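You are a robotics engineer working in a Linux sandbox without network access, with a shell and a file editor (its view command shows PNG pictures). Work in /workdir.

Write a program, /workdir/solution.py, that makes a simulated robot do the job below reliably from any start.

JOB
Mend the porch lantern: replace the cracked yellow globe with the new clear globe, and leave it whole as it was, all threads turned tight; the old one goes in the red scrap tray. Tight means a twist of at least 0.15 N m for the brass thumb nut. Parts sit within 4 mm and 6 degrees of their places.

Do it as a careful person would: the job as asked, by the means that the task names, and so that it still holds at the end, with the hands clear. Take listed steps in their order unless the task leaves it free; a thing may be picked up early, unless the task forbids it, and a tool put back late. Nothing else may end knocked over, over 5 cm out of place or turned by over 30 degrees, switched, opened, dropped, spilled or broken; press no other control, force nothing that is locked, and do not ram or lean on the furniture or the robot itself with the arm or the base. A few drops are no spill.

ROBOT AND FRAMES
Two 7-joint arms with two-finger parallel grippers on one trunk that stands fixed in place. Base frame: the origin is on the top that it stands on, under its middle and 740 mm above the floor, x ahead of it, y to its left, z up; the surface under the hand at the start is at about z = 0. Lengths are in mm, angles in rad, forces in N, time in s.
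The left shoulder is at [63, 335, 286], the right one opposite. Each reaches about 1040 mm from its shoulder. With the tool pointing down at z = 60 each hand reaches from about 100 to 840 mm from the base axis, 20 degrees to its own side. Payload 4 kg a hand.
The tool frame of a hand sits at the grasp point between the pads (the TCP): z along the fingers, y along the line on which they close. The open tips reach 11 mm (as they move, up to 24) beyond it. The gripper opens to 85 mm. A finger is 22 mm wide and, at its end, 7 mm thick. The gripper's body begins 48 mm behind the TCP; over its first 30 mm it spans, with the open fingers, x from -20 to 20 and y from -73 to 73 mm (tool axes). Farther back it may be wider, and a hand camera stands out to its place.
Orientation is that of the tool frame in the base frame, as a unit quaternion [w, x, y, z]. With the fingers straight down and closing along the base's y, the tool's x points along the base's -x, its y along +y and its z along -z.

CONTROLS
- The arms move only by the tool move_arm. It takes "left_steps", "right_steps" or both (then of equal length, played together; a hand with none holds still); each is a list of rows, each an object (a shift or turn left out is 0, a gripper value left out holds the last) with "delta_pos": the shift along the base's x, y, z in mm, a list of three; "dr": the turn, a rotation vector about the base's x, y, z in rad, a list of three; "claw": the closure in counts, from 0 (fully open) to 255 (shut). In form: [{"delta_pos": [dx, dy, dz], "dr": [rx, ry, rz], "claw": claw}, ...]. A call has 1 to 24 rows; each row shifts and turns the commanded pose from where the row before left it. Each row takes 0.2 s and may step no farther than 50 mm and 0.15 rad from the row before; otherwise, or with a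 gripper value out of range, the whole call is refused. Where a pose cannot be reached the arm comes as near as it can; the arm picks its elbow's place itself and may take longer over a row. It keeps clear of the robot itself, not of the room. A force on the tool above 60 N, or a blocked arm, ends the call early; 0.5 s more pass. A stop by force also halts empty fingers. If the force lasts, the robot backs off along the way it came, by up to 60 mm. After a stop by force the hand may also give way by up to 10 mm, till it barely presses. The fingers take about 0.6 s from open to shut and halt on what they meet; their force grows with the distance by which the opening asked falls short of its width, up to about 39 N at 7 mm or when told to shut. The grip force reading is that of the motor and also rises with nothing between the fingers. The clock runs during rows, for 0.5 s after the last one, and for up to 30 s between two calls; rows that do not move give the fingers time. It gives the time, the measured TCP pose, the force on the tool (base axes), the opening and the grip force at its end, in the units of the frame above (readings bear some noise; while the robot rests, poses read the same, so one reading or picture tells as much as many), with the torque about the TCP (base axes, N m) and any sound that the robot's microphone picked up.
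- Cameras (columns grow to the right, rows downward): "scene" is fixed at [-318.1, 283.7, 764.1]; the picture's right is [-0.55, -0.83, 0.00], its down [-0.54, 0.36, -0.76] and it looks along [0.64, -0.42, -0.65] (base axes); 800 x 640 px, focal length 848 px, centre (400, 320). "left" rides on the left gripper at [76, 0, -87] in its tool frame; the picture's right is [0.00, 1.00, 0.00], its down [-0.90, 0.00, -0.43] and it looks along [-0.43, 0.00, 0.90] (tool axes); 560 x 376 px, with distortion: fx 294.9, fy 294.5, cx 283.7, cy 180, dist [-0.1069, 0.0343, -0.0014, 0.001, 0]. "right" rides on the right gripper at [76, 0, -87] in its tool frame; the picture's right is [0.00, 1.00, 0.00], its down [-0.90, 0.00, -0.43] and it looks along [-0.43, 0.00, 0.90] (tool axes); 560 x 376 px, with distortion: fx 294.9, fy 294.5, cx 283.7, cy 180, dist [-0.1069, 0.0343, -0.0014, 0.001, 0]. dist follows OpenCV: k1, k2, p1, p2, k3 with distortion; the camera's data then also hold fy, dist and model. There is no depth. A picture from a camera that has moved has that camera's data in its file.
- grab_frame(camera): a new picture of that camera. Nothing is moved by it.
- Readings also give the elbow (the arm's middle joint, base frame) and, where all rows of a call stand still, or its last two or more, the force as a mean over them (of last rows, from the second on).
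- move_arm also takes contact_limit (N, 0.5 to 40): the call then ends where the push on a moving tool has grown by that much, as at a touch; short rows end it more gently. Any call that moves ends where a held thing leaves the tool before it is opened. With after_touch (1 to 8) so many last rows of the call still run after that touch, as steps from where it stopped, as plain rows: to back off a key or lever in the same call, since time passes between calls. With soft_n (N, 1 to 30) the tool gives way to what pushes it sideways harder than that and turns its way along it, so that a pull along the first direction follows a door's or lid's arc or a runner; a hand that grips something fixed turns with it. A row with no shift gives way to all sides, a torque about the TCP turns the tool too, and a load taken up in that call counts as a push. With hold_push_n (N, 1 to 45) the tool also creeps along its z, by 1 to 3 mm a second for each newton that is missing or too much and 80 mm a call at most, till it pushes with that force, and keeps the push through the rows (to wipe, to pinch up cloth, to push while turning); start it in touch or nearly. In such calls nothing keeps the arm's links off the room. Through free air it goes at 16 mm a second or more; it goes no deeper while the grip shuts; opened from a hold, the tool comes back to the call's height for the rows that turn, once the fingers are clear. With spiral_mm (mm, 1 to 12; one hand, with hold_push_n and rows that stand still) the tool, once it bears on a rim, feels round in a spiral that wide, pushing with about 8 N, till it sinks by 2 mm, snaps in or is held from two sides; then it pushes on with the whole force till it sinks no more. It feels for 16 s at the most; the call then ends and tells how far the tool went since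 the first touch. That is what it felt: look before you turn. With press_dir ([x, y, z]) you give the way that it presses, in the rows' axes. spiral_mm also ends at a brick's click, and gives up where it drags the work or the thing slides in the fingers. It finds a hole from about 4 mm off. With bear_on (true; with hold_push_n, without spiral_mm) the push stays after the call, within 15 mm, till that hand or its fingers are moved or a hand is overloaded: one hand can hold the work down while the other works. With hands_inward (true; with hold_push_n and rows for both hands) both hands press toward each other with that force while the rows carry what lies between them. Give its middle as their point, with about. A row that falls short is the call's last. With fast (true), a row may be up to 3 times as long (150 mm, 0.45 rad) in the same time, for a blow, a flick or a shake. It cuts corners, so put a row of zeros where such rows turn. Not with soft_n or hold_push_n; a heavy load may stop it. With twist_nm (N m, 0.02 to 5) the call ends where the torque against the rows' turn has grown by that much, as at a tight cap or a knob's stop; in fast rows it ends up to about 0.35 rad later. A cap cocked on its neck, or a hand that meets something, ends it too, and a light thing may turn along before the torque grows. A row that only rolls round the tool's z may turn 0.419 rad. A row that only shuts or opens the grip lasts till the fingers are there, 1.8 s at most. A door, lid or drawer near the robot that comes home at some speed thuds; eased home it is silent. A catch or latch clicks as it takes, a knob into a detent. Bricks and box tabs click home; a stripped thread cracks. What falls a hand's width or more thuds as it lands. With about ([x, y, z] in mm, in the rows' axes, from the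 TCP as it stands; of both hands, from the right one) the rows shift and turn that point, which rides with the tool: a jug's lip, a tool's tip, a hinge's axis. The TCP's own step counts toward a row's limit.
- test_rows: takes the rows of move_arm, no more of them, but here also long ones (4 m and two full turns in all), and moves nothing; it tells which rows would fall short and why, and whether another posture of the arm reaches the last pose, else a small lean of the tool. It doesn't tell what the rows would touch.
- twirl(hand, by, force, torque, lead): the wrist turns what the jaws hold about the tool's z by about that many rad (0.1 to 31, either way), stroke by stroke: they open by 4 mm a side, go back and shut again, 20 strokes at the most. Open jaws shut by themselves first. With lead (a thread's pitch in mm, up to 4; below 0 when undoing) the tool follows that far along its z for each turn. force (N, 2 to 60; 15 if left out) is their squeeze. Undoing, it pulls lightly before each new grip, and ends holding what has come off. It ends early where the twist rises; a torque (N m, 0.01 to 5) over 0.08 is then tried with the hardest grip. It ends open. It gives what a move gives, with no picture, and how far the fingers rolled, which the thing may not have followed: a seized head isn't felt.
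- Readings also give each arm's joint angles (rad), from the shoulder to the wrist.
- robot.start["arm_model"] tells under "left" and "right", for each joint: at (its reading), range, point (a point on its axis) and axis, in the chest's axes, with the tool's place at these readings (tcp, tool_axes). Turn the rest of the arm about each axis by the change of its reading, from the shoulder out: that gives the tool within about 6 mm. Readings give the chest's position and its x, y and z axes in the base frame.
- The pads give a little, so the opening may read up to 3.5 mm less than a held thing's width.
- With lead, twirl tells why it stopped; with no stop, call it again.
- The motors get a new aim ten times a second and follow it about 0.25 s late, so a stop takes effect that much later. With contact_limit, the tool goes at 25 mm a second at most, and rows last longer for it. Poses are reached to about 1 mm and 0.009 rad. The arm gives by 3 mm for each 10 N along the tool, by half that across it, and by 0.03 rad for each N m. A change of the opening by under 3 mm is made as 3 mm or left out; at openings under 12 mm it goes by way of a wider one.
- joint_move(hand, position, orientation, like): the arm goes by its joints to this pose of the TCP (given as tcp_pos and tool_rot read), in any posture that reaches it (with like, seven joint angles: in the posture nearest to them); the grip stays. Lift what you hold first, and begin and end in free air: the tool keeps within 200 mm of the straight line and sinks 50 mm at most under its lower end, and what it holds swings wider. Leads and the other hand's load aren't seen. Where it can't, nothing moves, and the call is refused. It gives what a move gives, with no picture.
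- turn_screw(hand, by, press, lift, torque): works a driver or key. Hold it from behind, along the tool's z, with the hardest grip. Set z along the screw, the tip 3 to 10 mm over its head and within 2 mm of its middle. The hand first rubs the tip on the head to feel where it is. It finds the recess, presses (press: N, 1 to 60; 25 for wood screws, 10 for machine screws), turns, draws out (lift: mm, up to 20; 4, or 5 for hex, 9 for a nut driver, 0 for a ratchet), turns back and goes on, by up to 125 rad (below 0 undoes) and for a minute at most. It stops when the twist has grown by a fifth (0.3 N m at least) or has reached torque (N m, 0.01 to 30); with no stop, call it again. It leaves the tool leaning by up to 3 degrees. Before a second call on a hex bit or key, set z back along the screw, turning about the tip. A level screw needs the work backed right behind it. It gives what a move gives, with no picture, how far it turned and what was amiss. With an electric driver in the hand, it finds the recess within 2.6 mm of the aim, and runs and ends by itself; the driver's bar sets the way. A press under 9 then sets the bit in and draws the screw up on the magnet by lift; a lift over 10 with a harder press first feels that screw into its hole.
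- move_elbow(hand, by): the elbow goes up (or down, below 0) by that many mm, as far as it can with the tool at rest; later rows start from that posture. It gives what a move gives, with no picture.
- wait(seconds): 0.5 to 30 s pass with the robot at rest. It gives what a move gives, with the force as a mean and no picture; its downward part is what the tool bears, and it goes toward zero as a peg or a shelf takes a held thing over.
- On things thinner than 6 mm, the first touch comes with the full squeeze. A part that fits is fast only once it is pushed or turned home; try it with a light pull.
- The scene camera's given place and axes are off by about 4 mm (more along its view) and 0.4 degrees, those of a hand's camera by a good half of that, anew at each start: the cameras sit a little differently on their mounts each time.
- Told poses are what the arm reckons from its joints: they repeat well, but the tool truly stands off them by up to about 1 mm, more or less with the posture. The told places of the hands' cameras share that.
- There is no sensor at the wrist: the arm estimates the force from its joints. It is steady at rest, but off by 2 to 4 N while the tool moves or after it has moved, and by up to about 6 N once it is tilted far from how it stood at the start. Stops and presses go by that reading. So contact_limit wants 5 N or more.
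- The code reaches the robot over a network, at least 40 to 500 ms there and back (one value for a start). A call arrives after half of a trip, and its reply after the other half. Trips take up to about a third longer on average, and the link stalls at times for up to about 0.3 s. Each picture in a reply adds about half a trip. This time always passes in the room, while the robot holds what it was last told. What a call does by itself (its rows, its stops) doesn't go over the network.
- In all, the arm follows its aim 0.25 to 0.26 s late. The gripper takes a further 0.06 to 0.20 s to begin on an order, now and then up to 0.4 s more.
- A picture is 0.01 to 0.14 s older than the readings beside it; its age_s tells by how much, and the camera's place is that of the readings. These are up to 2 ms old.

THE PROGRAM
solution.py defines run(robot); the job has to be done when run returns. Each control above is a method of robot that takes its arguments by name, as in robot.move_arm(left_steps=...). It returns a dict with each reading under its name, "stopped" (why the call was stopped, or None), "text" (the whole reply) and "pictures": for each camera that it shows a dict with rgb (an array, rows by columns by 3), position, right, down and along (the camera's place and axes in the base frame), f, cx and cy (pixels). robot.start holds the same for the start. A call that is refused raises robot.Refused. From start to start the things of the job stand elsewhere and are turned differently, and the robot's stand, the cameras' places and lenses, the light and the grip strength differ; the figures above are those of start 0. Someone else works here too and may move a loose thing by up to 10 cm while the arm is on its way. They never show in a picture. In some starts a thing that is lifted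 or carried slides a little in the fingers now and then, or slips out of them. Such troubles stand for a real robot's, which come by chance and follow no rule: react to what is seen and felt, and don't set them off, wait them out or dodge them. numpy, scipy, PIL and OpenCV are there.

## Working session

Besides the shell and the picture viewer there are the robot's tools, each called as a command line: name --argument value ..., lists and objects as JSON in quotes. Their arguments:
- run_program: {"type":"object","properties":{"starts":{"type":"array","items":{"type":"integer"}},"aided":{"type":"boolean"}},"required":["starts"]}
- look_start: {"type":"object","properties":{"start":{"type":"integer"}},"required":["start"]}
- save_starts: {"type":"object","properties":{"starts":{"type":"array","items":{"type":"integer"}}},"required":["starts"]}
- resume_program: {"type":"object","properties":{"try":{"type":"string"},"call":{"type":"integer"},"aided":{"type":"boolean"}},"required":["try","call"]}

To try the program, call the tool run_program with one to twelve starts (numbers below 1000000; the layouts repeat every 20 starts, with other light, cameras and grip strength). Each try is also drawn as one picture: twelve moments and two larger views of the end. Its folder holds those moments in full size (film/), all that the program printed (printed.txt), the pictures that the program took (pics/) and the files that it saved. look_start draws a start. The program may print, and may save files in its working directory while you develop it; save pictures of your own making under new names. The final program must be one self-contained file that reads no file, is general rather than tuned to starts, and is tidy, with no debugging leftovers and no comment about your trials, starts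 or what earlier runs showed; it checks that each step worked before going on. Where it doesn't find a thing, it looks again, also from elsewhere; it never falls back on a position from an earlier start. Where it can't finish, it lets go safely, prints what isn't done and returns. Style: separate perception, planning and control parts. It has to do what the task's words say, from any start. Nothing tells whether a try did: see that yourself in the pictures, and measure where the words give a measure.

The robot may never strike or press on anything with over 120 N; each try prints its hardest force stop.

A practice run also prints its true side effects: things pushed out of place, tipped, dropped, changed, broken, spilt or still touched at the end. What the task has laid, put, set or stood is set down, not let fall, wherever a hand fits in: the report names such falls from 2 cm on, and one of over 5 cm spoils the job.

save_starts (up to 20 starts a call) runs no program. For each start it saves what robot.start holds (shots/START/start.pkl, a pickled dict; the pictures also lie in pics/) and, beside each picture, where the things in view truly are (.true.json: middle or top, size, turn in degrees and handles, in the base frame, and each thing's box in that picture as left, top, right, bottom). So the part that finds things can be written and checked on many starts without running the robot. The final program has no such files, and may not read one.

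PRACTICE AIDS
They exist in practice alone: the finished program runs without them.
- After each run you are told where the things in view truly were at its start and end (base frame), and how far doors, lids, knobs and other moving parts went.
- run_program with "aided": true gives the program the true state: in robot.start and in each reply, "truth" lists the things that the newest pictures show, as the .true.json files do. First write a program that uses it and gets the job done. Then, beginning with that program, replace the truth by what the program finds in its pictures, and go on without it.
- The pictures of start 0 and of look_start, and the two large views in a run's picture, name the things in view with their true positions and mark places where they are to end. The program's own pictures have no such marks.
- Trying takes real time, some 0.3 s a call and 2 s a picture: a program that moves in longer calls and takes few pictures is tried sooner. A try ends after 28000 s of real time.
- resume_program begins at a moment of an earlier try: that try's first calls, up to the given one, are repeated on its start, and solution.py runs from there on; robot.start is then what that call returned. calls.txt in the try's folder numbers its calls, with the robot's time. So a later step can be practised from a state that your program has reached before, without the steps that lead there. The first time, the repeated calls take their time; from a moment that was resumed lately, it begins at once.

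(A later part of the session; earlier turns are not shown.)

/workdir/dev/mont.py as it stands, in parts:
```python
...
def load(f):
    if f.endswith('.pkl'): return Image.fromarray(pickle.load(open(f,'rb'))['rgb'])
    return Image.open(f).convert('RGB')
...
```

resume_program --try "runs/002_start0" --call 15 --aided true

```text
start 0: the program ran to its end; ended at 307 s after 11 calls; force stops 0; side effects: lt nut is still touched; picture: runs/003_start0/film.png
truly, at the start (base frame, mm): lantern base middle [292.0, -40.0, 91.0], turned -109.0 degrees; clear globe middle [248.0, -177.0, 38.0], turned 119.0 degrees; lantern hood middle [293.0, -37.0, 161.0], turned -109.0 degrees; brass thumb nut middle [293.0, -38.0, 184.0], turned -109.0 degrees; cracked yellow globe middle [293.0, -38.0, 110.0], turned -109.0 degrees; scrap top [290.0, 155.0, 4.0], turned -90.0 degrees; lantern leaflet middle [545.0, -124.0, 133.0], turned -73.0 degrees; red scrap tray middle [290.0, 155.0, 15.0], turned -90.0 degrees
truly, at the end (base frame, mm): lantern base middle [297.0, -41.0, 91.0], turned -22.0 degrees; clear globe middle [248.0, -177.0, 38.0], turned 119.0 degrees; lantern hood middle [294.0, -40.0, 161.0], turned -21.0 degrees; brass thumb nut middle [294.0, -41.0, 236.0], turned 141.0 degrees; cracked yellow globe middle [294.0, -40.0, 110.0], turned -22.0 degrees; scrap top [290.0, 155.0, 4.0], turned -90.0 degrees; lantern leaflet middle [545.0, -124.0, 133.0], turned -73.0 degrees; red scrap tray middle [290.0, 155.0, 15.0], turned -90.0 degrees
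[293.         109.60953882 158.06714199] [[ 0.         -1.          0.        ]
 [ 0.04582363  0.         -0.99894098]
 [ 0.99894098  0.          0.04582363]]
every row is in reach
 t 196.7 right [293.2, -37.3, 203.1] [-0.001, 0.775, -0.631, -0.013] F [-0.6, -1.0, 0.8] T [0.09, -0.08, 0.02] op 38.4 0.0 stop None pics []
: [[1.0, 0.0, 0.0], [0.0, 1.0, 0.0], [0.0, 0.0, 1.0]]
fingers rolled: -12.566
strokes: 5 382.1659164428711
{'name': 'brass thumb nut', 'centre': [293.0, -38.0, 189.0], 'size': [26.0, 26.0, 22.0], 'yaw': 177.0, 'tilt': 0, 'foot_top_z': [178.0, 200.0]}
 t 289.3 right [294.5, -39.9, 204.8] [-0.009, 0.09, 0.996, 0.008] F [-0.2, -0.5, 0.6] T [-0.09, -0.11, -0.12] op 38.7 0.1 stop None pics []
: [[1.0, 0.0, 0.0], [0.0, 1.0, 0.0], [0.0, 0.0, 1.0]]
fingers rolled: -10.612
strokes: 8 906.9768531322479
{'name': 'brass thumb nut', 'centre': [294.0, -40.0, 190.0], 'size': [26.0, 26.0, 22.0], 'yaw': 58.0, 'tilt': 0, 'foot_top_z': [179.0, 201.0]}
 t 305.1 right [294.1, -40.3, 210.4] [-0.002, 0.764, -0.646, -0.01] F [-1.9, -1.9, -0.2] T [0.3, -0.42, -0.04] op 25.5 38.9 stop it has come off its thread and is still held pics []
: [[1.0, 0.0, 0.0], [0.0, 1.0, 0.0], [0.0, 0.0, 1.0]]
fingers rolled: -1.937
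strokes: 3
stopped: it has come off its thread and is still held 1018.6857469081879
{'name': 'brass thumb nut', 'centre': [294.0, -40.0, 196.0], 'size': [26.0, 26.0, 22.0], 'yaw': 141.0, 'tilt': 1, 'foot_top_z': [184.0, 207.0]}
 t 306.7 right [293.6, -40.5, 251.4] [-0.002, 0.764, -0.646, -0.009] F [-1.2, -0.7, 0.3] T [0.07, -0.08, -0.09] op 25.5 38.8 stop None pics []
{'name': 'brass thumb nut', 'centre': [294.0, -41.0, 236.0], 'size': [26.0, 26.0, 22.0], 'yaw': 141.0, 'tilt': 1, 'foot_top_z': [225.0, 248.0]}
```

```bash
cd /workdir; cat > dev/xlib.py <<'E'
import numpy as np, pickle, math, time
from scipy.spatial.transform import Rotation as Rot
DOWN=np.diag([-1.,1.,-1.])
def Rz(a): return Rot.from_rotvec([0,0,a]).as_matrix()
def q2R(q): return Rot.from_quat([q[1],q[2],q[3],q[0]]).as_matrix()
def R2q(R):
    q=Rot.from_matrix(R).as_quat(); return [float(q[3]),float(q[0]),float(q[1]),float(q[2])]
class X:
    def __init__(s,robot):
        s.r=robot; s.last=robot.start; s.n=0; s.truth={}; s.t0=time.time()
        if 'left_tcp_pos' not in robot.start: s.up(robot.wait(seconds=0.5))
        s.up(robot.start); s.cp={}; s.cR={}
        for h in ('left','right'): s.sync(h)
    def sync(s,h): s.cp[h]=s.pos(h); s.cR[h]=s.R(h)
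    def up(s,r):
        if 'left_tcp_pos' in r: s.last=r
        for t in r.get('truth') or []: s.truth[t['name']]=t
        return r
    def pos(s,h): return np.array(s.last[h+'_tcp_pos'],float)
    def R(s,h): return q2R(s.last[h+'_tool_rot'])
    def q(s,h): return np.array(s.last[h+'_joint angles'])
    def show(s,h,tag=''):
        r=s.last; R=s.R(h)
        print(tag,'t',r['time_s'],'rt %.0f'%(time.time()-s.t0),r[h+'_tcp_pos'],'cmd',s.cp[h].round(1),'tilt',(R[:2,2]*1000).round(),'yaw %.2f'%math.atan2(-R[1,0],-R[0,0]),'F',r[h+'_force'],'T',r[h+'_torque'],'op',r[h+'_opening'],r[h+'_finger_force'],'q7',s.q(h)[6],'el',np.round(r[h+'_elbow']),'stop',r['stopped'],r.get('sound',''))
    def tr(s,*keys):
        print('   ',[(n[-8:],t['centre'],t['yaw'],t['tilt']) for n,t in s.truth.items() if 'centre' in t and any(k in n for k in keys)])
    def rows(s,h,rows,**kw):
        while rows:
            part,rows=rows[:24],rows[24:]
            r=s.up(s.r.move_arm(**{h+'_steps':part},**kw))
            for row in part:
                s.cp[h]=s.cp[h]+row.get('delta_pos',[0,0,0]); s.cR[h]=Rot.from_rotvec(row.get('dr',[0,0,0])).as_matrix()@s.cR[h]
            extra=r['text'].split('chest axes')[1].split('\n',1)[1:]
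            if extra: print('   extra:',extra)
            if r['stopped']: s.sync(h); break
        return r
    def go(s,h,p=None,R=None,claw=None,step=45,rstep=0.14,**kw):
        d=np.zeros(3) if p is None else np.array(p,float)-s.cp[h]
        w=np.zeros(3) if R is None else Rot.from_matrix(R@s.cR[h].T).as_rotvec()
        n=max(1,math.ceil(np.linalg.norm(d)/step),math.ceil(np.linalg.norm(w)/rstep))
        row={'delta_pos':(d/n).tolist(),'dr':(w/n).tolist()}
        if claw is not None: row['claw']=int(claw)
        return s.rows(h,[row]*n,**kw)
    def roll(s,h,a,dz=0,step=0.41,**kw):
        n=math.ceil(abs(a)/step); ax=-s.cR[h][:,2]
        row={'dr':(ax*a/n).tolist()}
        if dz: row['delta_pos']=[0,0,dz/n]
        return s.rows(h,[row]*n,**kw)
    def claw(s,h,c): return s.rows(h,[{'claw':int(c)}])
    def pic(s,cam,name):
        r=s.up(s.r.grab_frame(camera=cam))
        p=dict(r['pictures'][cam]); p['truth']=r.get('truth'); 
        if cam!='scene': p['tcp']=s.pos(cam); p['R']=s.R(cam); p['opening']=s.last[cam+'_opening']
        pickle.dump(p,open(name+'.pkl','wb'))
        return p
    def camat(s,h,eye,target,up=(0,0,1)):
        a=np.array(target,float)-eye; a/=np.linalg.norm(a)
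        rt=np.cross(a,up); rt/=np.linalg.norm(rt); dn=np.cross(a,rt)
        C=np.array([[0,1,0],[-0.42921,0,0.90320],[0,0,0]],float); C=np.array([C[0],np.cross(C[1],C[0]),C[1]]).T
        R=np.column_stack([rt,dn,a])@C.T
        return np.array(eye)-R@np.array([76,0,-87.]),R
E
cat > dev/e3.py <<'E'
def run(robot):
    x=X(robot); h='right'
    T=x.truth
    c=np.array(T['brass thumb nut']['centre'][:2])
    p,R=x.camat('left',np.array([c[0],c[1]+250,200.]),[c[0],c[1],120])
    x.go('left',p+[0,60,120],R); x.go('left',p,R); x.show('left'); x.pic('left','side0')
    x.go(h,[*c,260],DOWN,claw=140); x.show(h)
    x.roll(h,-2.6-x.q(h)[6]); x.show(h,'wound')
    z=198.
    x.go(h,[*c,z],step=20); x.show(h)
    for k in range(9):
        x.claw(h,255); x.show(h,'grip')
        x.roll(h,5.2,dz=5.2/6.283); x.show(h,'turn%d'%k)
        x.pic('left','undo%d'%k); x.tr('nut','base','hood')
        if k==8: break
        x.claw(h,145); x.roll(h,-5.2); 
    x.go(h,[*c,250],step=10); x.show(h); x.pic('left','side1'); x.pic(h,'nut_held'); x.tr('nut','base','hood')
    x.roll(h,-math.atan2(-x.cR[h][1,0],-x.cR[h][0,0]))
    def put(xy,z0,name,op):
        x.go(h,[*xy,x.cp[h][2]],DOWN); x.go(h,[*xy,z0+12]); x.pic(h,name+'_held2'); x.show(h)
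        x.go(h,[*xy,z0-8],step=4,contact_limit=6); x.show(h,'touch '+name)
        x.claw(h,op); x.go(h,[*xy,z0+50]); x.pic(h,name+'_put50'); x.go(h,[*xy,z0+120],claw=0); x.pic(h,name+'_put120'); x.go(h,[*xy,280])
    put([400,-330],25,'nut',120)
    x.go(h,[*c,280]); x.pic(h,'hood280'); x.go(h,[*c,230]); x.pic(h,'hood230'); x.pic('left','side1b')
    c=np.array(T['lantern hood']['centre'][:2])
    x.go(h,[*c,183],claw=70,step=15); x.claw(h,255); x.show(h,'hood grip'); x.pic('left','side2'); x.pic(h,'hood_grip')
    x.go(h,[*c,250],step=10); x.show(h); x.pic('left','side3'); x.pic(h,'hood_held'); print(T)
    put([290,-330],35,'hood',60)
    x.go(h,[*c,280]); x.pic(h,'cap280'); x.go(h,[*c,230]); x.pic(h,'cap230'); x.pic('left','side4')
    known=('lantern base','clear globe','lantern hood','brass thumb nut','cracked yellow globe','scrap','lantern leaflet','red scrap tray')
    cap=[t for n,t in T.items() if n not in known]; print(cap)
    top=cap[0]['foot_top_z'][1] if cap else 165
    x.go(h,[*c,top+13],claw=110,step=10,contact_limit=10); x.show(h); x.claw(h,255); x.show(h,'cap grip'); x.pic('left','side5'); x.pic(h,'cap_grip')
    z1=x.cp[h][2]
    x.go(h,[*c,250],step=10); x.show(h); x.pic('left','side6'); x.pic(h,'cap_held'); print(T)
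    put([390,-240],z1-(cap[0]['foot_top_z'][0] if cap else 143),'cap',100)
    x.go(h,[*c,280]); x.pic(h,'old280'); x.go(h,[*c,230]); x.pic(h,'old230'); x.pic('left','side7')
    x.go(h,[*c,145],step=15); x.claw(h,100); x.show(h,'old grip'); x.pic('left','side8'); x.pic(h,'old_grip')
    x.go(h,[*c,280],step=15); x.show(h); x.pic('left','side9'); x.pic(h,'old_held'); 
    put([170,-200] if 0 else [400,-420],73,'old',0)
    x.go(h,[*c,280]); x.pic(h,'base280'); x.go(h,[*c,200]); x.pic(h,'base200'); x.pic('left','side10'); x.pic('scene','end'); print(T)
E
cat dev/xlib.py dev/e3.py > solution.py
```

```text
(no output)
```

run_program --starts '[0,2,8]' --aided true

```text
start 0: the program ran to its end; ended at 193 s after 135 calls; force stops 0; side effects: none; picture: runs/004_start0/film.png
truly, at the start (base frame, mm): lantern base middle [292.0, -40.0, 91.0], turned -109.0 degrees; clear globe middle [248.0, -177.0, 38.0], turned 119.0 degrees; lantern hood middle [293.0, -37.0, 161.0], turned -109.0 degrees; brass thumb nut middle [293.0, -38.0, 184.0], turned -109.0 degrees; cracked yellow globe middle [293.0, -38.0, 110.0], turned -109.0 degrees; scrap top [290.0, 155.0, 4.0], turned -90.0 degrees; lantern leaflet middle [545.0, -124.0, 133.0], turned -73.0 degrees; red scrap tray middle [290.0, 155.0, 15.0], turned -90.0 degrees
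truly, at the end (base frame, mm): lantern base middle [294.0, -43.0, 91.0], turned -34.0 degrees; clear globe middle [248.0, -177.0, 38.0], turned 119.0 degrees; lantern reflector middle [390.0, -241.0, 10.0], turned -32.0 degrees; lantern hood middle [292.0, -329.0, 13.0], turned -34.0 degrees; brass thumb nut middle [397.0, -330.0, 11.0], turned 44.0 degrees; cracked yellow globe middle [400.0, -420.0, 38.0], turned -35.0 degrees; scrap top [290.0, 155.0, 4.0], turned -90.0 degrees; red scrap tray middle [290.0, 155.0, 15.0], turned -90.0 degrees; lantern leaflet middle [545.0, -124.0, 133.0], turned -73.0 degrees
, as far along as the tool got 
old grip t 171.6 rt 993 [290.6, -41.8, 144.3] cmd [291. -42. 145.] tilt [4. 4.] yaw 0.01 F [-1.7, -2.2, 0.6] T [0.14, -0.31, -0.01] op 55.5 18.2 q7 1.438 el [ 332. -314.  607.] stop None 
 t 174.3 rt 1005 [290.9, -42.1, 280.1] cmd [291. -42. 280.] tilt [2. 4.] yaw 0.00 F [0.9, -1.2, 1.0] T [0.24, 0.16, 0.12] op 55.5 18.5 q7 1.641 el [ 275. -352.  647.] stop None 
 t 180.1 rt 1037 [400.3, -420.2, 85.2] cmd [ 400. -420.   85.] tilt [-2.  6.] yaw -0.00 F [-1.2, 0.1, -0.4] T [-0.12, -0.12, 0.03] op 55.5 17.9 q7 2.175 el [ 228. -677.  456.] stop None 
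   extra: ["stopped in row 6 (right hand): the force on the tool changed by as much as was asked; the commanded pose now lies on the row's line, as far along as the tool got"]
touch old t 182.2 rt 1045 [399.7, -420.2, 72.2] cmd [ 399.7 -420.2   72.2] tilt [-4.  4.] yaw -0.00 F [-2.3, -0.7, 1.8] T [0.18, -0.32, 0.0] op 55.5 18.5 q7 2.159 el [ 232. -678.  449.] stop stopped in row 6 (right hand): the force on the tool changed by as much as was asked; the commanded pose now lies on the row's line, as far along as the tool got 
{'lantern base': {'name': 'lantern base', 'centre': [294.0, -43.0, 91.0], 'size': [122.0, 116.0, 182.0], 'yaw': -34.0, 'tilt': 0, 'foot_top_z': [0.0, 182.0]}, 'clear globe': {'name': 'clear globe', 'centre': [248.0, -177.0, 38.0], 'size': [56.0, 56.0, 75.0], 'yaw': 119.0, 'tilt': 0, 'foot_top_z': [0.0, 75.0]}, 'lantern hood': {'name': 'lantern hood', 'centre': [292.0, -329.0, 13.0], 'size': [100.0, 100.0, 25.0], 'yaw': -34.0, 'tilt': 0, 'foot_top_z': [0.0, 25.0]}, 'brass thumb nut': {'name': 'brass thumb nut', 'centre': [397.0, -330.0, 11.0], 'size': [26.0, 26.0, 22.0], 'yaw': 44.0, 'tilt': 0, 'foot_top_z': [0.0, 22.0]}, 'cracked yellow globe': {'name': 'cracked yellow globe', 'centre': [400.0, -420.0, 38.0], 'size': [56.0, 56.0, 75.0], 'yaw': -35.0, 'tilt': 0, 'foot_top_z': [0.0, 75.0]}, 'scrap': {'name': 'scrap', 'top': [290.0, 155.0, 4.0], 'size': [144.0, 114.0], 'yaw': -90.0}, 'lantern leaflet': {'name': 'lantern leaflet', 'centre': [545.0, -124.0, 133.0], 'size': [420.0, 193.0, 265.0], 'yaw': -73.0, 'tilt': 0, 'foot_top_z': [0.0, 265.0]}, 'red scrap tray': {'name': 'red scrap tray', 'centre': [290.0, 155.0, 15.0], 'size': [150.0, 120.0, 30.0], 'yaw': -90.0, 'tilt': 0, 'foot_top_z': [0.0, 30.0]}, 'lantern reflector': {'name': 'lantern reflector',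 'centre': [390.0, -241.0, 10.0], 'size': [59.0, 59.0, 20.0], 'yaw': -32.0, 'tilt': 0, 'foot_top_z': [0.0, 20.0]}}

start 2: the program ran to its end; ended at 220 s after 135 calls; force stops 0; side effects: none; picture: runs/004_start2/film.png
truly, at the start (base frame, mm): lantern base middle [259.0, -42.0, 91.0], turned -116.0 degrees; clear globe middle [193.0, -197.0, 38.0], turned 62.0 degrees; lantern hood middle [260.0, -39.0, 161.0], turned -116.0 degrees; brass thumb nut middle [260.0, -39.0, 184.0], turned -116.0 degrees; cracked yellow globe middle [260.0, -39.0, 110.0], turned -116.0 degrees; scrap top [290.0, 155.0, 4.0], turned -90.0 degrees; lantern leaflet middle [592.0, 4.0, 133.0], turned -88.0 degrees; red scrap tray middle [290.0, 155.0, 15.0], turned -90.0 degrees
truly, at the end (base frame, mm): lantern base middle [259.0, -42.0, 91.0], turned -116.0 degrees; clear globe middle [193.0, -197.0, 38.0], turned 62.0 degrees; lantern hood middle [260.0, -39.0, 161.0], turned -116.0 degrees; brass thumb nut middle [260.0, -39.0, 184.0], turned -116.0 degrees; cracked yellow globe middle [260.0, -39.0, 110.0], turned -116.0 degrees; scrap top [290.0, 155.0, 4.0], turned -90.0 degrees; red scrap tray middle [290.0, 155.0, 15.0], turned -90.0 degrees; lantern leaflet middle [592.0, 4.0, 133.0], turned -88.0 degrees
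'name': 'red scrap tray', 'centre': [290.0, 155.0, 15.0], 'size': [150.0, 120.0, 30.0], 'yaw': -90.0, 'tilt': 0, 'foot_top_z': [0.0, 30.0]}}
 t 184.4 rt 645 [394.2, -240.0, 94.2] cmd [ 390. -240.   47.] tilt [-4.  4.] yaw -0.01 F [-2.3, -0.1, -0.7] T [-0.12, -0.32, 0.2] op 0.0 23.3 q7 1.716 el [ 353. -536.  507.] stop None 
touch cap t 186.4 rt 651 [393.6, -239.9, 74.2] cmd [ 390. -240.   27.] tilt [-4.  4.] yaw -0.01 F [-1.4, 0.0, 1.1] T [-0.03, -0.26, 0.22] op 0.0 23.4 q7 1.681 el [ 363. -534.  495.] stop None 
old grip t 198.5 rt 697 [265.0, -39.5, 214.2] cmd [260. -39. 145.] tilt [-6. 14.] yaw -0.01 F [-2.5, -0.3, 0.1] T [-0.13, -0.47, 0.15] op 52.4 0.1 q7 1.503 el [ 289. -336.  639.] stop None 
 t 201.3 rt 711 [265.3, -39.7, 349.4] cmd [260. -39. 280.] tilt [-6. 16.] yaw -0.01 F [-1.5, 1.4, -1.2] T [-0.27, -0.26, -0.19] op 52.4 0.2 q7 1.646 el [ 246. -358.  662.] stop None 
 t 207.5 rt 740 [404.8, -420.7, 154.4] cmd [ 400. -420.   85.] tilt [-6. 14.] yaw -0.01 F [-0.6, 0.0, 0.9] T [-0.07, -0.04, 0.21] op 52.4 0.1 q7 2.251 el [ 209. -669.  486.] stop None 
touch old t 209.6 rt 747 [404.8, -421.1, 134.7] cmd [ 400. -420.   65.] tilt [-6. 14.] yaw -0.01 F [-1.6, 0.3, 0.8] T [-0.06, -0.31, 0.25] op 52.4 0.0 q7 2.231 el [ 215. -673.  475.] stop None 
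{'lantern base': {'name': 'lantern base', 'centre': [259.0, -42.0, 91.0], 'size': [122.0, 116.0, 182.0], 'yaw': -116.0, 'tilt': 0, 'foot_top_z': [0.0, 182.0]}, 'clear globe': {'name': 'clear globe', 'centre': [193.0, -197.0, 38.0], 'size': [56.0, 56.0, 75.0], 'yaw': 62.0, 'tilt': 0, 'foot_top_z': [0.0, 75.0]}, 'lantern hood': {'name': 'lantern hood', 'centre': [260.0, -39.0, 161.0], 'size': [100.0, 100.0, 25.0], 'yaw': -116.0, 'tilt': 0, 'foot_top_z': [148.0, 173.0]}, 'brass thumb nut': {'name': 'brass thumb nut', 'centre': [260.0, -39.0, 184.0], 'size': [26.0, 26.0, 22.0], 'yaw': -116.0, 'tilt': 0, 'foot_top_z': [173.0, 195.0]}, 'cracked yellow globe': {'name': 'cracked yellow globe', 'centre': [260.0, -39.0, 110.0], 'size': [56.0, 56.0, 75.0], 'yaw': -116.0, 'tilt': 0, 'foot_top_z': [72.0, 147.0]}, 'scrap': {'name': 'scrap', 'top': [290.0, 155.0, 4.0], 'size': [144.0, 114.0], 'yaw': -90.0}, 'lantern leaflet': {'name': 'lantern leaflet', 'centre': [592.0, 4.0, 133.0], 'size': [420.0, 193.0, 265.0], 'yaw': -88.0, 'tilt': 0, 'foot_top_z': [0.0, 265.0]}, 'red scrap tray': {'name': 'red scrap tray', 'centre': [290.0, 155.0, 15.0], 'size': [150.0, 120.0, 30.0], 'yaw': -90.0, 'tilt': 0, 'foot_top_z': [0.0, 30.0]}}

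start 8: the program ran to its end; ended at 191 s after 135 calls; force stops 0; side effects: none; picture: runs/004_start8/film.png
truly, at the start (base frame, mm): lantern base middle [372.0, -41.0, 91.0], turned -122.0 degrees; clear globe middle [181.0, -29.0, 38.0], turned -53.0 degrees; lantern hood middle [374.0, -39.0, 161.0], turned -122.0 degrees; brass thumb nut middle [374.0, -39.0, 184.0], turned -122.0 degrees; cracked yellow globe middle [374.0, -39.0, 110.0], turned -122.0 degrees; scrap top [290.0, 155.0, 4.0], turned -90.0 degrees; red scrap tray middle [290.0, 155.0, 15.0], turned -90.0 degrees; lantern leaflet middle [613.0, -47.0, 133.0], turned -93.0 degrees
truly, at the end (base frame, mm): lantern base middle [377.0, -42.0, 91.0], turned -65.0 degrees; clear globe middle [181.0, -29.0, 38.0], turned -53.0 degrees; lantern reflector middle [390.0, -241.0, 10.0], turned -64.0 degrees; lantern hood middle [290.0, -329.0, 13.0], turned -66.0 degrees; brass thumb nut middle [400.0, -332.0, 11.0], turned -22.0 degrees; cracked yellow globe middle [400.0, -421.0, 38.0], turned -69.0 degrees; scrap top [290.0, 155.0, 4.0], turned -90.0 degrees; red scrap tray middle [290.0, 155.0, 15.0], turned -90.0 degrees; lantern leaflet middle [613.0, -47.0, 133.0], turned -93.0 degrees
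line, as far along as the tool got 
old grip t 172.4 rt 945 [375.4, -37.8, 144.7] cmd [376. -38. 145.] tilt [2. 6.] yaw 0.00 F [-0.7, -1.0, 0.2] T [0.09, 0.06, 0.06] op 55.6 18.9 q7 1.693 el [ 346. -319.  594.] stop None 
 t 175.1 rt 964 [375.7, -37.7, 279.6] cmd [376. -38. 280.] tilt [2. 6.] yaw 0.00 F [-0.9, -0.4, 0.6] T [-0.08, -0.09, 0.01] op 55.6 18.4 q7 1.855 el [ 294. -339.  636.] stop None 
 t 180.8 rt 985 [399.7, -420.7, 84.6] cmd [ 400. -420.   85.] tilt [ 2. -2.] yaw -0.00 F [0.0, -0.6, -0.7] T [-0.01, 0.12, 0.02] op 55.1 17.2 q7 2.318 el [ 214. -625.  544.] stop None 
   extra: ["stopped in row 6 (right hand): the force on the tool changed by as much as was asked; the commanded pose now lies on the row's line, as far along as the tool got"]
touch old t 182.7 rt 992 [400.4, -420.1, 73.1] cmd [ 400.4 -420.1   73.1] tilt [ 2. -0.] yaw -0.00 F [-0.4, -1.0, 0.5] T [0.04, 0.01, 0.04] op 55.1 17.7 q7 2.297 el [ 221. -626.  538.] stop stopped in row 6 (right hand): the force on the tool changed by as much as was asked; the commanded pose now lies on the row's line, as far along as the tool got 
{'lantern base': {'name': 'lantern base', 'centre': [377.0, -42.0, 91.0], 'size': [122.0, 116.0, 182.0], 'yaw': -65.0, 'tilt': 0, 'foot_top_z': [0.0, 182.0]}, 'clear globe': {'name': 'clear globe', 'centre': [181.0, -29.0, 38.0], 'size': [56.0, 56.0, 75.0], 'yaw': -53.0, 'tilt': 0, 'foot_top_z': [0.0, 75.0]}, 'lantern hood': {'name': 'lantern hood', 'centre': [290.0, -329.0, 13.0], 'size': [100.0, 100.0, 25.0], 'yaw': -66.0, 'tilt': 0, 'foot_top_z': [0.0, 25.0]}, 'brass thumb nut': {'name': 'brass thumb nut', 'centre': [400.0, -332.0, 11.0], 'size': [26.0, 26.0, 22.0], 'yaw': -22.0, 'tilt': 0, 'foot_top_z': [0.0, 22.0]}, 'cracked yellow globe': {'name': 'cracked yellow globe',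 'centre': [400.0, -421.0, 38.0], 'size': [56.0, 56.0, 75.0], 'yaw': -69.0, 'tilt': 0, 'foot_top_z': [0.0, 75.0]}, 'scrap': {'name': 'scrap', 'top': [290.0, 155.0, 4.0], 'size': [144.0, 114.0], 'yaw': -90.0}, 'red scrap tray': {'name': 'red scrap tray', 'centre': [290.0, 155.0, 15.0], 'size': [150.0, 120.0, 30.0], 'yaw': -90.0, 'tilt': 0, 'foot_top_z': [0.0, 30.0]}, 'lantern leaflet': {'name': 'lantern leaflet', 'centre': [613.0, -47.0, 133.0], 'size': [420.0, 193.0, 265.0], 'yaw': -93.0, 'tilt': 0, 'foot_top_z': [0.0, 265.0]}, 'lantern reflector': {'name': 'lantern reflector', 'centre': [390.0, -241.0, 10.0], 'size': [59.0, 59.0, 20.0], 'yaw': -64.0, 'tilt': 0, 'foot_top_z': [0.0, 20.0]}}
```

```bash
cd /workdir; grep -v "^{" runs/004_start0/printed.txt | cut -c1-235 | head -48; echo; grep -v "^{" runs/004_start2/printed.txt | cut -c1-260 | head -12
```

```text
 t 5.1 rt 17 [292.5, 115.3, 135.8] cmd [293.  115.6 136.3] tilt [  -0. -991.] yaw -1.56 F [0.2, -1.7, 4.0] T [0.36, 0.04, -0.14] op 85.2 0.1 q7 3.063 el [272. 692. 253.] stop None 
 t 7.2 rt 26 [292.2, -37.6, 259.8] cmd [293. -38. 260.] tilt [ 2. -4.] yaw 0.00 F [-0.6, -0.8, -1.0] T [-0.02, -0.02, 0.05] op 38.7 0.0 q7 2.243 el [ 118. -265.  698.] stop None 
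wound t 12.0 rt 40 [292.9, -37.8, 260.2] cmd [293. -38. 260.] tilt [ 3. -0.] yaw 1.44 F [-1.5, 0.6, 0.7] T [-0.21, -0.21, 0.02] op 38.7 0.0 q7 -1.7 el [-23. -42. 581.] stop None 
 t 13.6 rt 45 [292.4, -38.1, 198.1] cmd [293. -38. 198.] tilt [-2. -1.] yaw 1.44 F [-1.5, 0.1, 0.3] T [-0.07, -0.3, -0.03] op 38.7 0.1 q7 -1.635 el [-17. -21. 561.] stop None 
grip t 14.8 rt 53 [292.7, -38.1, 198.0] cmd [293. -38. 198.] tilt [ 1. -2.] yaw 1.44 F [1.2, 0.7, 1.3] T [-0.2, -0.28, 0.02] op 25.5 38.4 q7 -1.635 el [-17. -21. 561.] stop None 
turn0 t 19.1 rt 103 [293.6, -39.4, 198.9] cmd [293.  -38.  198.8] tilt [-1. -8.] yaw 0.36 F [-1.7, -4.4, 0.8] T [-0.3, -0.22, -0.06] op 25.5 39.3 q7 1.587 el [ 404. -331.  528.] stop None 
    [('ern base', [294.0, -43.0, 91.0], -104.0, 0), ('ern hood', [294.0, -39.0, 161.0], -104.0, 0), ('humb nut', [294.0, -39.0, 185.0], -173.0, 0)]
grip t 25.8 rt 138 [294.3, -38.1, 199.8] cmd [293.  -38.  198.8] tilt [2. 1.] yaw 1.44 F [2.2, -0.9, -0.7] T [-0.08, -0.15, 0.02] op 25.5 39.3 q7 -1.632 el [-16. -21. 561.] stop None 
turn1 t 30.2 rt 182 [293.9, -36.9, 201.2] cmd [293.  -38.  199.7] tilt [5. 5.] yaw 0.36 F [1.4, 0.0, -1.9] T [0.02, -0.06, 0.15] op 25.5 38.7 q7 1.581 el [ 403. -332.  531.] stop None 
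    [('ern base', [293.0, -40.0, 92.0], -97.0, 1), ('ern hood', [293.0, -37.0, 161.0], -97.0, 1), ('humb nut', [292.0, -37.0, 186.0], 125.0, 1)]
grip t 36.9 rt 214 [294.0, -38.0, 200.6] cmd [293.  -38.  199.7] tilt [4. 1.] yaw 1.44 F [2.9, 0.1, 0.1] T [-0.07, -0.04, 0.06] op 25.5 39.0 q7 -1.63 el [-17. -21. 561.] stop None 
turn2 t 41.2 rt 256 [292.8, -38.8, 202.6] cmd [293.  -38.  200.5] tilt [-3. -5.] yaw 0.36 F [-5.7, -2.7, 1.0] T [-0.29, -0.37, 0.01] op 25.5 38.8 q7 1.59 el [ 402. -332.  531.] stop None 
    [('ern base', [293.0, -43.0, 93.0], -87.0, 2), ('ern hood', [294.0, -38.0, 162.0], -86.0, 2), ('humb nut', [295.0, -38.0, 188.0], 64.0, 2)]
grip t 47.7 rt 287 [291.2, -37.2, 202.1] cmd [293.  -38.  200.5] tilt [0. 3.] yaw 1.44 F [-4.5, 0.1, 0.9] T [0.11, -0.22, 0.13] op 25.5 39.0 q7 -1.632 el [-19. -22. 562.] stop None 
turn3 t 52.2 rt 327 [294.0, -36.2, 204.0] cmd [293.  -38.  201.3] tilt [3. 5.] yaw 0.36 F [1.1, 3.1, -2.1] T [-0.27, -0.22, 0.1] op 25.5 38.7 q7 1.611 el [ 395. -334.  541.] stop None 
    [('ern base', [294.0, -39.0, 93.0], -73.0, 2), ('ern hood', [291.0, -38.0, 162.0], -73.0, 2), ('humb nut', [290.0, -38.0, 189.0], 6.0, 2)]
grip t 59.0 rt 359 [294.1, -38.0, 203.6] cmd [293.  -38.  201.3] tilt [ 6. -0.] yaw 1.44 F [1.5, -0.9, -0.3] T [-0.02, -0.05, -0.12] op 25.5 38.9 q7 -1.6 el [-19. -10. 547.] stop None 
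turn4 t 63.4 rt 402 [291.6, -38.6, 205.4] cmd [293.  -38.  202.1] tilt [-7. -5.] yaw 0.36 F [-5.3, -2.4, 2.6] T [-0.06, -0.26, 0.07] op 25.5 38.9 q7 1.618 el [ 395. -334.  541.] stop None 
    [('ern base', [293.0, -41.0, 92.0], -61.0, 2), ('ern hood', [293.0, -38.0, 162.0], -60.0, 2), ('humb nut', [294.0, -37.0, 189.0], -56.0, 2)]
grip t 71.0 rt 439 [290.9, -37.2, 204.8] cmd [293.  -38.  202.1] tilt [-2. -1.] yaw 1.44 F [-5.5, -0.5, 0.6] T [0.2, -0.3, -0.14] op 25.5 38.7 q7 -1.604 el [-20. -10. 548.] stop None 
turn5 t 75.4 rt 482 [293.9, -35.7, 206.4] cmd [293. -38. 203.] tilt [2. 2.] yaw 0.35 F [2.1, 1.5, -0.8] T [0.17, -0.29, -0.07] op 25.5 38.9 q7 1.635 el [ 387. -335.  551.] stop None 
    [('ern base', [295.0, -38.0, 92.0], -48.0, 1), ('ern hood', [291.0, -36.0, 162.0], -48.0, 1), ('humb nut', [291.0, -37.0, 190.0], -117.0, 1)]
grip t 82.1 rt 513 [294.4, -37.8, 206.0] cmd [293. -38. 203.] tilt [2. 1.] yaw 1.44 F [2.3, 1.1, 0.5] T [-0.36, -0.19, -0.18] op 25.5 39.0 q7 -1.665 el [-16. -30. 572.] stop None 
turn6 t 86.4 rt 552 [291.6, -38.8, 207.8] cmd [293.  -38.  203.8] tilt [-4. -3.] yaw 0.36 F [-5.1, -2.7, 0.8] T [0.07, -0.01, -0.02] op 25.5 38.8 q7 1.581 el [ 404. -332.  528.] stop None 
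    [('ern base', [294.0, -41.0, 92.0], -36.0, 2), ('ern hood', [293.0, -38.0, 162.0], -36.0, 2), ('humb nut', [294.0, -38.0, 191.0], -177.0, 2)]
grip t 93.5 rt 584 [291.3, -37.4, 207.6] cmd [293.  -38.  203.8] tilt [-1.  4.] yaw 1.44 F [-4.6, 0.2, 0.7] T [0.0, -0.13, -0.15] op 25.5 39.0 q7 -1.623 el [-20. -19. 559.] stop None 
turn7 t 98.0 rt 616 [292.9, -38.3, 209.0] cmd [293.  -38.  204.6] tilt [ 4. -1.] yaw 0.36 F [-1.3, -4.7, -1.1] T [0.08, -0.31, -0.01] op 25.5 38.6 q7 1.599 el [ 397. -334.  539.] stop None 
    [('ern base', [293.0, -42.0, 91.0], -34.0, 0), ('ern hood', [290.0, -40.0, 161.0], -34.0, 0), ('humb nut', [290.0, -40.0, 191.0], 122.0, 2)]
grip t 104.8 rt 639 [291.9, -37.5, 208.5] cmd [293.  -38.  204.6] tilt [0. 3.] yaw 1.44 F [-4.5, -1.4, 1.0] T [0.34, -0.35, 0.03] op 25.5 38.6 q7 -1.669 el [-18. -32. 573.] stop None 
turn8 t 109.2 rt 674 [293.4, -36.9, 211.0] cmd [293.  -38.  205.4] tilt [6. 3.] yaw 0.36 F [-2.1, -0.1, 0.1] T [-0.09, -0.23, -0.1] op 25.5 38.9 q7 1.585 el [ 402. -333.  532.] stop None 
    [('ern base', [294.0, -43.0, 91.0], -34.0, 0), ('ern hood', [291.0, -42.0, 161.0], -33.0, 0), ('humb nut', [291.0, -38.0, 193.0], 65.0, 1)]
 t 110.9 rt 688 [292.4, -38.0, 254.5] cmd [293. -38. 250.] tilt [-0.  2.] yaw 0.36 F [-1.1, 0.0, -1.8] T [-0.02, -0.11, -0.14] op 25.5 38.6 q7 1.639 el [ 387. -338.  551.] stop None 
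    [('ern base', [294.0, -43.0, 91.0], -34.0, 0), ('ern hood', [291.0, -42.0, 161.0], -33.0, 0), ('humb nut', [290.0, -39.0, 237.0], 65.0, 1)]
 t 117.2 rt 730 [400.5, -330.2, 42.3] cmd [ 400. -330.   37.] tilt [-2. -0.] yaw 0.00 F [-2.3, -1.3, -1.3] T [0.35, -0.17, 0.0] op 25.5 38.4 q7 1.833 el [ 324. -625.  428.] stop None 
   extra: ["stopped in row 5 (right hand): the force on the tool changed by as much as was asked; the commanded pose now lies on the row's line, as far along as the tool got"]
touch nut t 119.0 rt 739 [400.2, -330.2, 28.5] cmd [ 400.2 -330.2   28.5] tilt [-4. -0.] yaw 0.00 F [-0.3, 0.9, 1.2] T [-0.19, 0.01, -0.01] op 25.5 38.7 q7 1.819 el [ 329. -625.  420.] stop stopped in row 5 (right hand): the force on t
hood grip t 132.3 rt 796 [289.5, -41.7, 182.6] cmd [291. -42. 183.] tilt [-4. -0.] yaw 0.00 F [-1.6, -1.1, 1.7] T [0.01, -0.31, -0.01] op 44.1 38.8 q7 1.422 el [ 340. -333.  600.] stop None 
 t 134.7 rt 813 [290.1, -41.8, 250.1] cmd [291. -42. 250.] tilt [-2. -0.] yaw 0.00 F [-2.3, -0.5, -1.1] T [-0.03, -0.26, -0.06] op 44.1 39.1 q7 1.518 el [ 313. -349.  622.] stop None 
 t 138.6 rt 837 [288.9, -329.2, 46.4] cmd [ 290. -330.   47.] tilt [ 2. -4.] yaw -0.01 F [-0.4, -1.7, -1.0] T [0.16, -0.1, 0.13] op 44.1 38.3 q7 1.503 el [ 309. -627.  450.] stop None 
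   extra: ["stopped in row 5 (right hand): the force on the tool changed by as much as was asked; the commanded pose now lies on the row's line, as far along as the tool got"]
touch hood t 140.3 rt 846 [289.8, -329.1, 34.3] cmd [ 289.8 -329.1   34.3] tilt [ 2. -4.] yaw -0.01 F [-0.3, -0.8, 2.5] T [-0.06, -0.05, -0.03] op 44.1 38.6 q7 1.478 el [ 317. -626.  439.] stop stopped in row 5 (right hand): the force 
[{'name': 'lantern reflector', 'centre': [292.0, -42.0, 151.0], 'size': [59.0, 59.0, 20.0], 'yaw': -31.0, 'tilt': 0, 'foot_top_z': [141.0, 161.0]}]
 t 151.5 rt 892 [290.3, -42.7, 173.8] cmd [291. -42. 174.] tilt [ 2. -6.] yaw -0.00 F [-1.8, -0.2, 1.0] T [-0.05, -0.29, -0.03] op 48.9 0.1 q7 1.457 el [ 326. -326.  612.] stop None 
cap grip t 152.7 rt 898 [290.4, -41.9, 174.2] cmd [291. -42. 174.] tilt [ 2. -2.] yaw -0.00 F [-1.5, 3.5, 0.5] T [-0.18, -0.31, -0.08] op 26.1 39.1 q7 1.457 el [ 326. -326.  612.] stop None 
 t 155.2 rt 917 [290.3, -42.6, 250.8] cmd [291. -42. 250.] tilt [ 2. -4.] yaw -0.01 F [-0.6, -1.7, -1.4] T [0.18, -0.11, 0.06] op 26.1 38.7 q7 1.571 el [ 294. -347.  635.] stop None 
 t 159.0 rt 941 [388.7, -240.4, 44.9] cmd [ 390. -240.   45.] tilt [4. 6.] yaw 0.01 F [-1.4, -0.3, -1.6] T [0.04, -0.23, -0.02] op 26.1 38.6 q7 1.677 el [ 362. -510.  517.] stop None 
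   extra: ["stopped in row 5 (right hand): the force on the tool changed by as much as was asked; the commanded pose now lies on the row's line, as far along as the tool got"]
touch cap t 160.8 rt 950 [389.5, -240.6, 32.9] cmd [ 389.5 -240.6   32.9] tilt [4. 4.] yaw 0.01 F [-1.0, -1.2, 0.1] T [0.07, -0.09, -0.04] op 26.1 38.8 q7 1.655 el [ 369. -507.  510.] stop stopped in row 5 (right hand): the force on th

 t 5.2 rt 12 [260.1, 115.0, 135.7] cmd [260.  114.6 136.3] tilt [   1. -990.] yaw -1.55 F [-0.4, -4.3, -0.2] T [-0.23, 0.0, 0.16] op 85.2 0.2 q7 3.016 el [233. 708. 219.] stop None 
 t 7.4 rt 23 [259.0, -38.7, 260.1] cmd [260. -39. 260.] tilt [ 2. -4.] yaw -0.00 F [-0.5, -1.0, -1.5] T [0.23, -0.37, 0.04] op 38.8 0.0 q7 1.763 el [ 208. -328.  680.] stop None 
wound t 12.6 rt 40 [259.4, -39.3, 260.1] cmd [260. -39. 260.] tilt [-3.  2.] yaw 1.92 F [-2.1, -1.7, -1.0] T [0.11, -0.29, 0.02] op 38.8 0.0 q7 -2.585 el [ 205. -329.  681.] stop None 
 t 13.9 rt 45 [259.7, -41.1, 222.0] cmd [260. -39. 198.] tilt [-4.  5.] yaw 1.92 F [-2.2, 0.1, 0.4] T [-0.14, -0.37, 0.19] op 38.8 0.1 q7 -2.887 el [ 295. -337.  635.] stop None 
grip t 14.9 rt 48 [259.8, -41.0, 221.7] cmd [260. -39. 198.] tilt [-3.  2.] yaw 1.92 F [-2.5, 0.2, 0.5] T [-0.16, -0.42, 0.2] op 0.0 23.2 q7 -2.887 el [ 295. -337.  635.] stop None 
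turn0 t 18.7 rt 60 [260.9, -41.4, 223.0] cmd [260.  -39.  198.8] tilt [-2.  3.] yaw -1.93 F [-1.3, -0.8, 1.2] T [0.22, -0.26, 0.0] op 0.0 23.7 q7 -0.532 el [ 318. -339.  619.] stop None 
    [('ern base', [259.0, -42.0, 91.0], -116.0, 0), ('ern hood', [260.0, -39.0, 161.0], -116.0, 0), ('humb nut', [260.0, -39.0, 184.0], -116.0, 0)]
grip t 24.9 rt 85 [260.7, -42.9, 223.9] cmd [260.  -39.  198.8] tilt [4. 7.] yaw 1.62 F [-2.2, 0.2, -0.6] T [-0.13, -0.49, 0.1] op 0.0 23.5 q7 -3.065 el [ 256. -334.  658.] stop None 
turn1 t 30.7 rt 107 [261.0, -43.0, 224.7] cmd [260.  -39.  199.7] tilt [3. 3.] yaw 0.53 F [-0.7, 0.2, -1.2] T [-0.11, -0.23, 0.03] op 0.0 22.9 q7 1.88 el [ 334. -342.  605.] stop None 
    [('ern base', [259.0, -42.0, 91.0], -116.0, 0), ('ern hood', [260.0, -39.0, 161.0], -116.0, 0), ('humb nut', [260.0, -39.0, 184.0], -116.0, 0)]
grip t 39.4 rt 140 [261.4, -43.3, 225.5] cmd [260.  -39.  199.7] tilt [-2.  7.] yaw 1.62 F [-2.7, -0.7, -1.8] T [0.06, -0.5, 0.01] op 0.0 23.5 q7 -3.033 el [ 250. -333.  661.] stop None 
turn2 t 45.2 rt 159 [260.8, -43.4, 226.1] cmd [260.  -39.  200.5] tilt [5. 4.] yaw 0.54 F [-1.4, 1.5, -0.4] T [-0.19, -0.3, 0.08] op 0.0 23.3 q7 1.871 el [ 336. -342.  604.] stop None 
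```

```bash
cd /workdir; R=runs/004_start0; python3 - <<'E'
import pickle
from PIL import Image
R='runs/004_start0/'
names=['side0','undo4','undo7','side1','side2','side3','side4','side5','side6','side7','side9','side10']
W=Image.new('RGB',(6*400,2*720))
for k,n in enumerate(names):
    im=Image.fromarray(pickle.load(open(R+n+'.pkl','rb'))['rgb']).crop((184,0,384,360)).resize((400,720),Image.LANCZOS)
    W.paste(im,((k%6)*400,(k//6)*720))
W.save('viz/a.png')
E
```

```text
(no output)
```

View /workdir/viz/a.png

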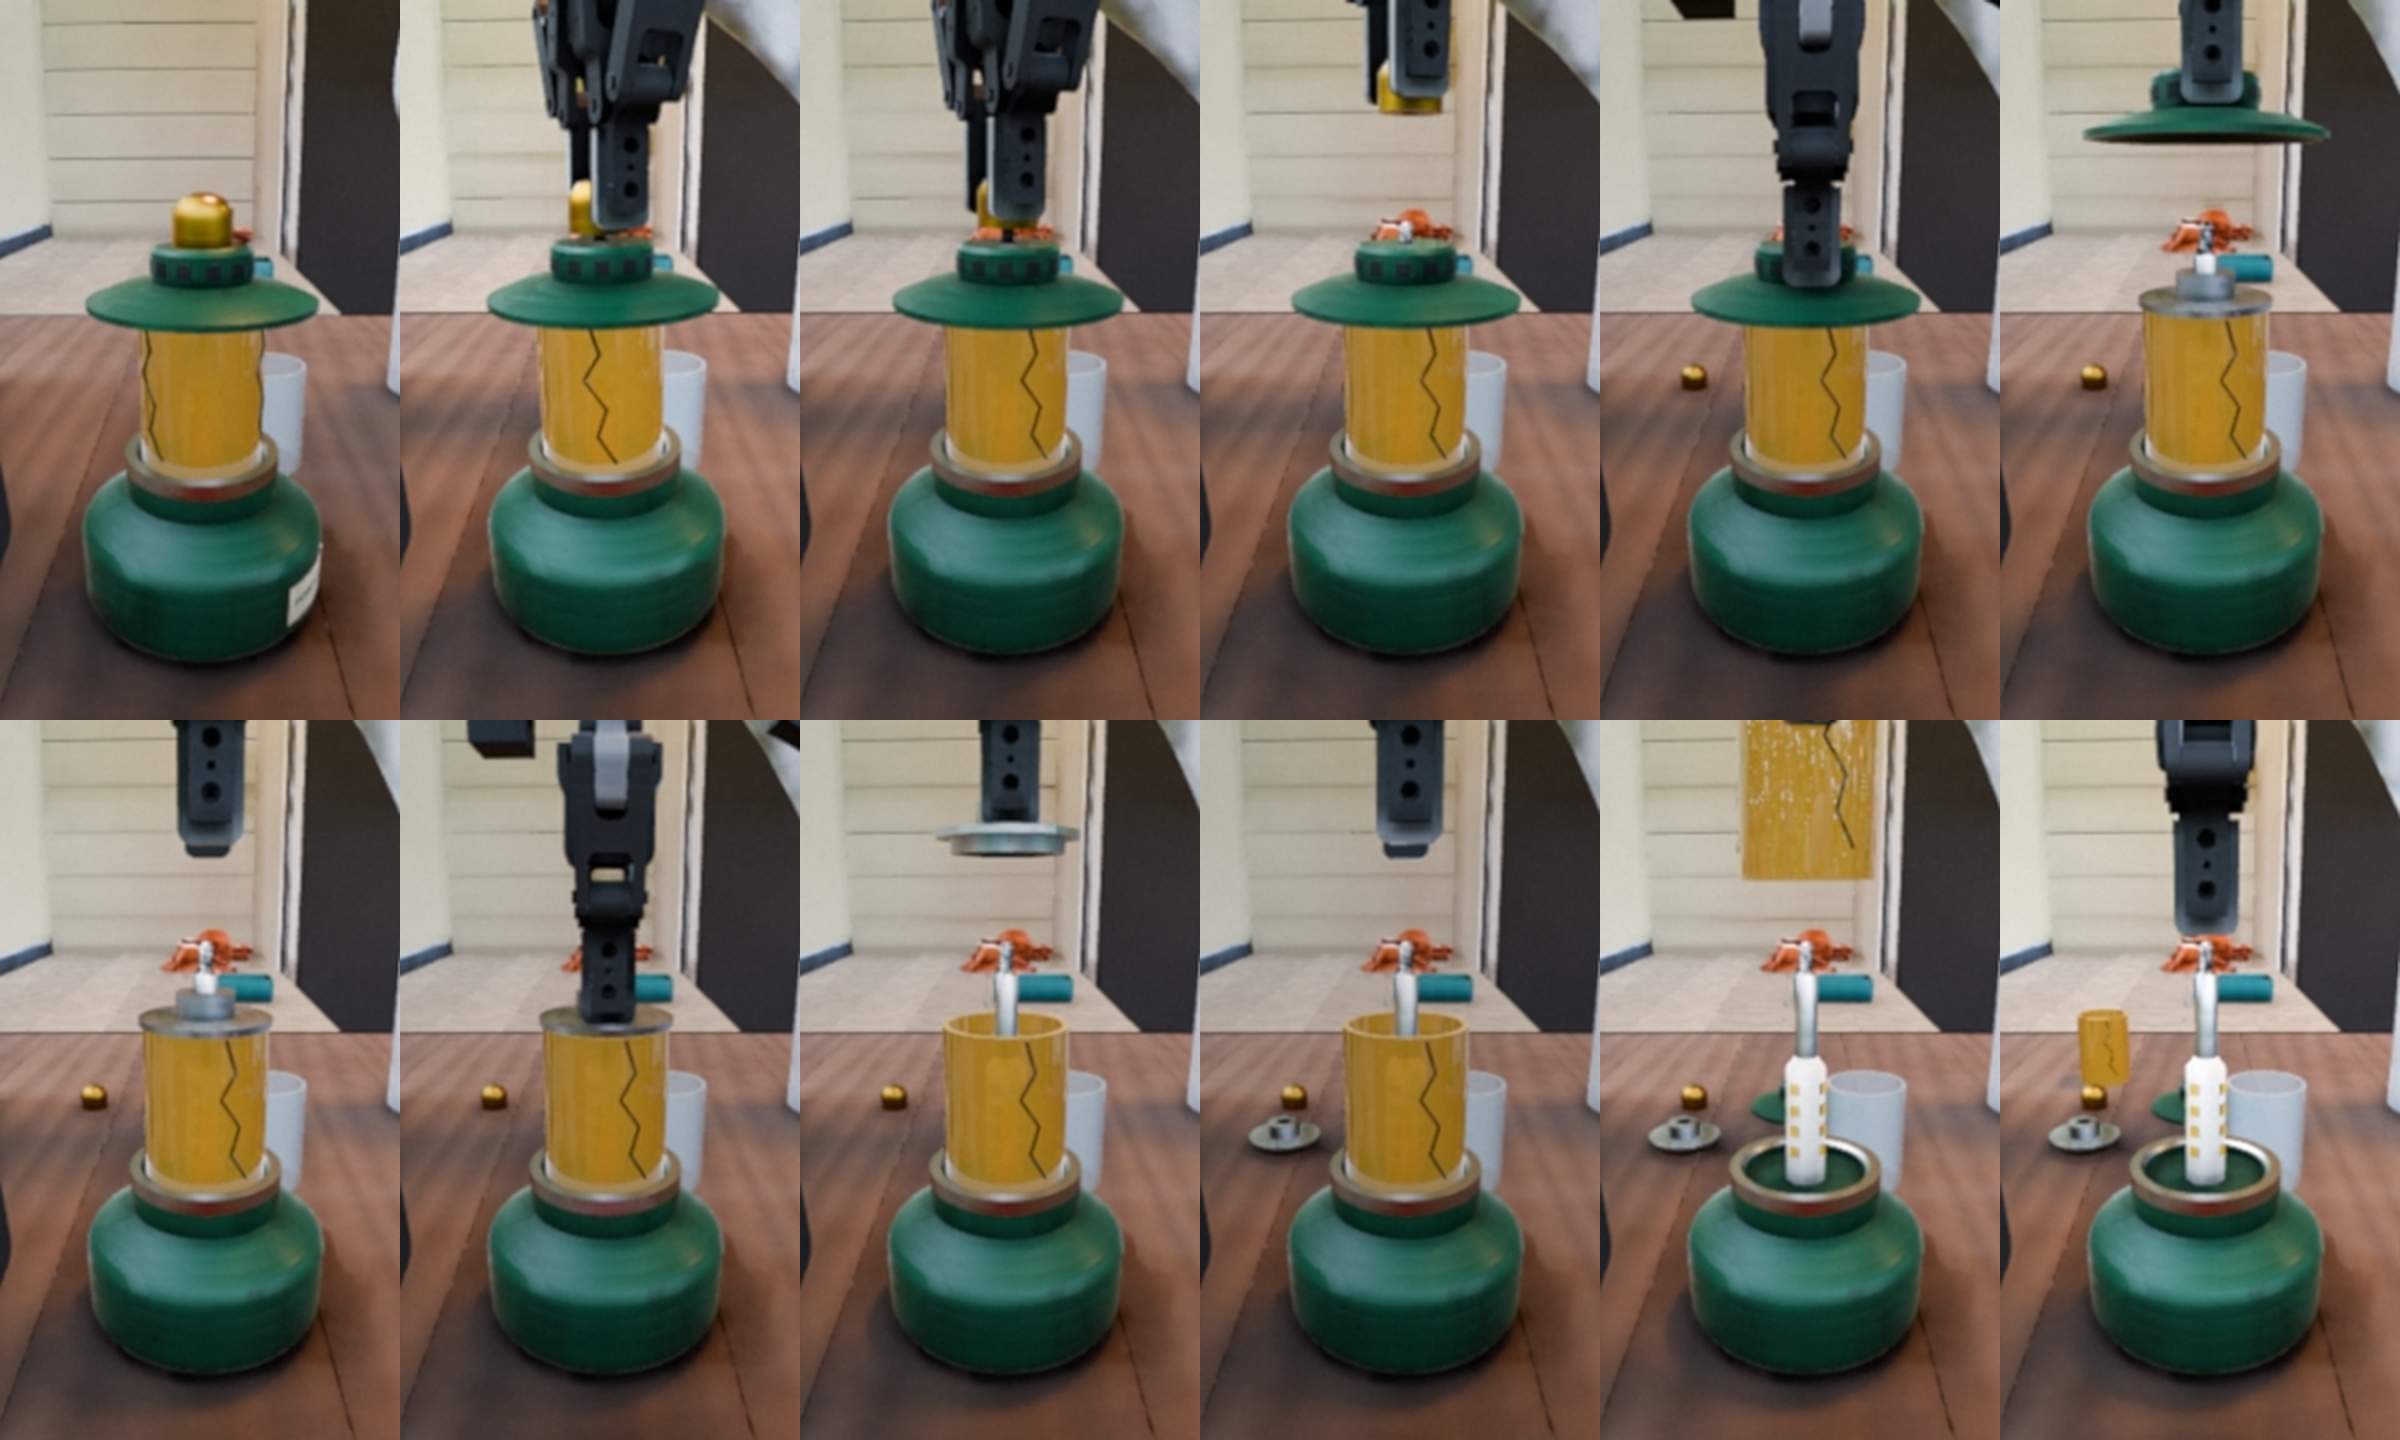

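```bash
cd /workdir; python3 - <<'E'
import pickle
from PIL import Image
R='runs/004_start0/'
names=['nut_held2','nut_put50','nut_put120','hood230','hood_held2','hood_put50','cap230','cap_held2','cap_put50','old230','old_held2','base200']
W=Image.new('RGB',(4*480,3*600))
for k,n in enumerate(names):
    im=Image.fromarray(pickle.load(open(R+n+'.pkl','rb'))['rgb']).crop((164,20,404,320)).resize((480,600),Image.LANCZOS)
    W.paste(im,((k%4)*480,(k//4)*600))
W.save('viz/a.png')
E
```

```text
(no output)
```

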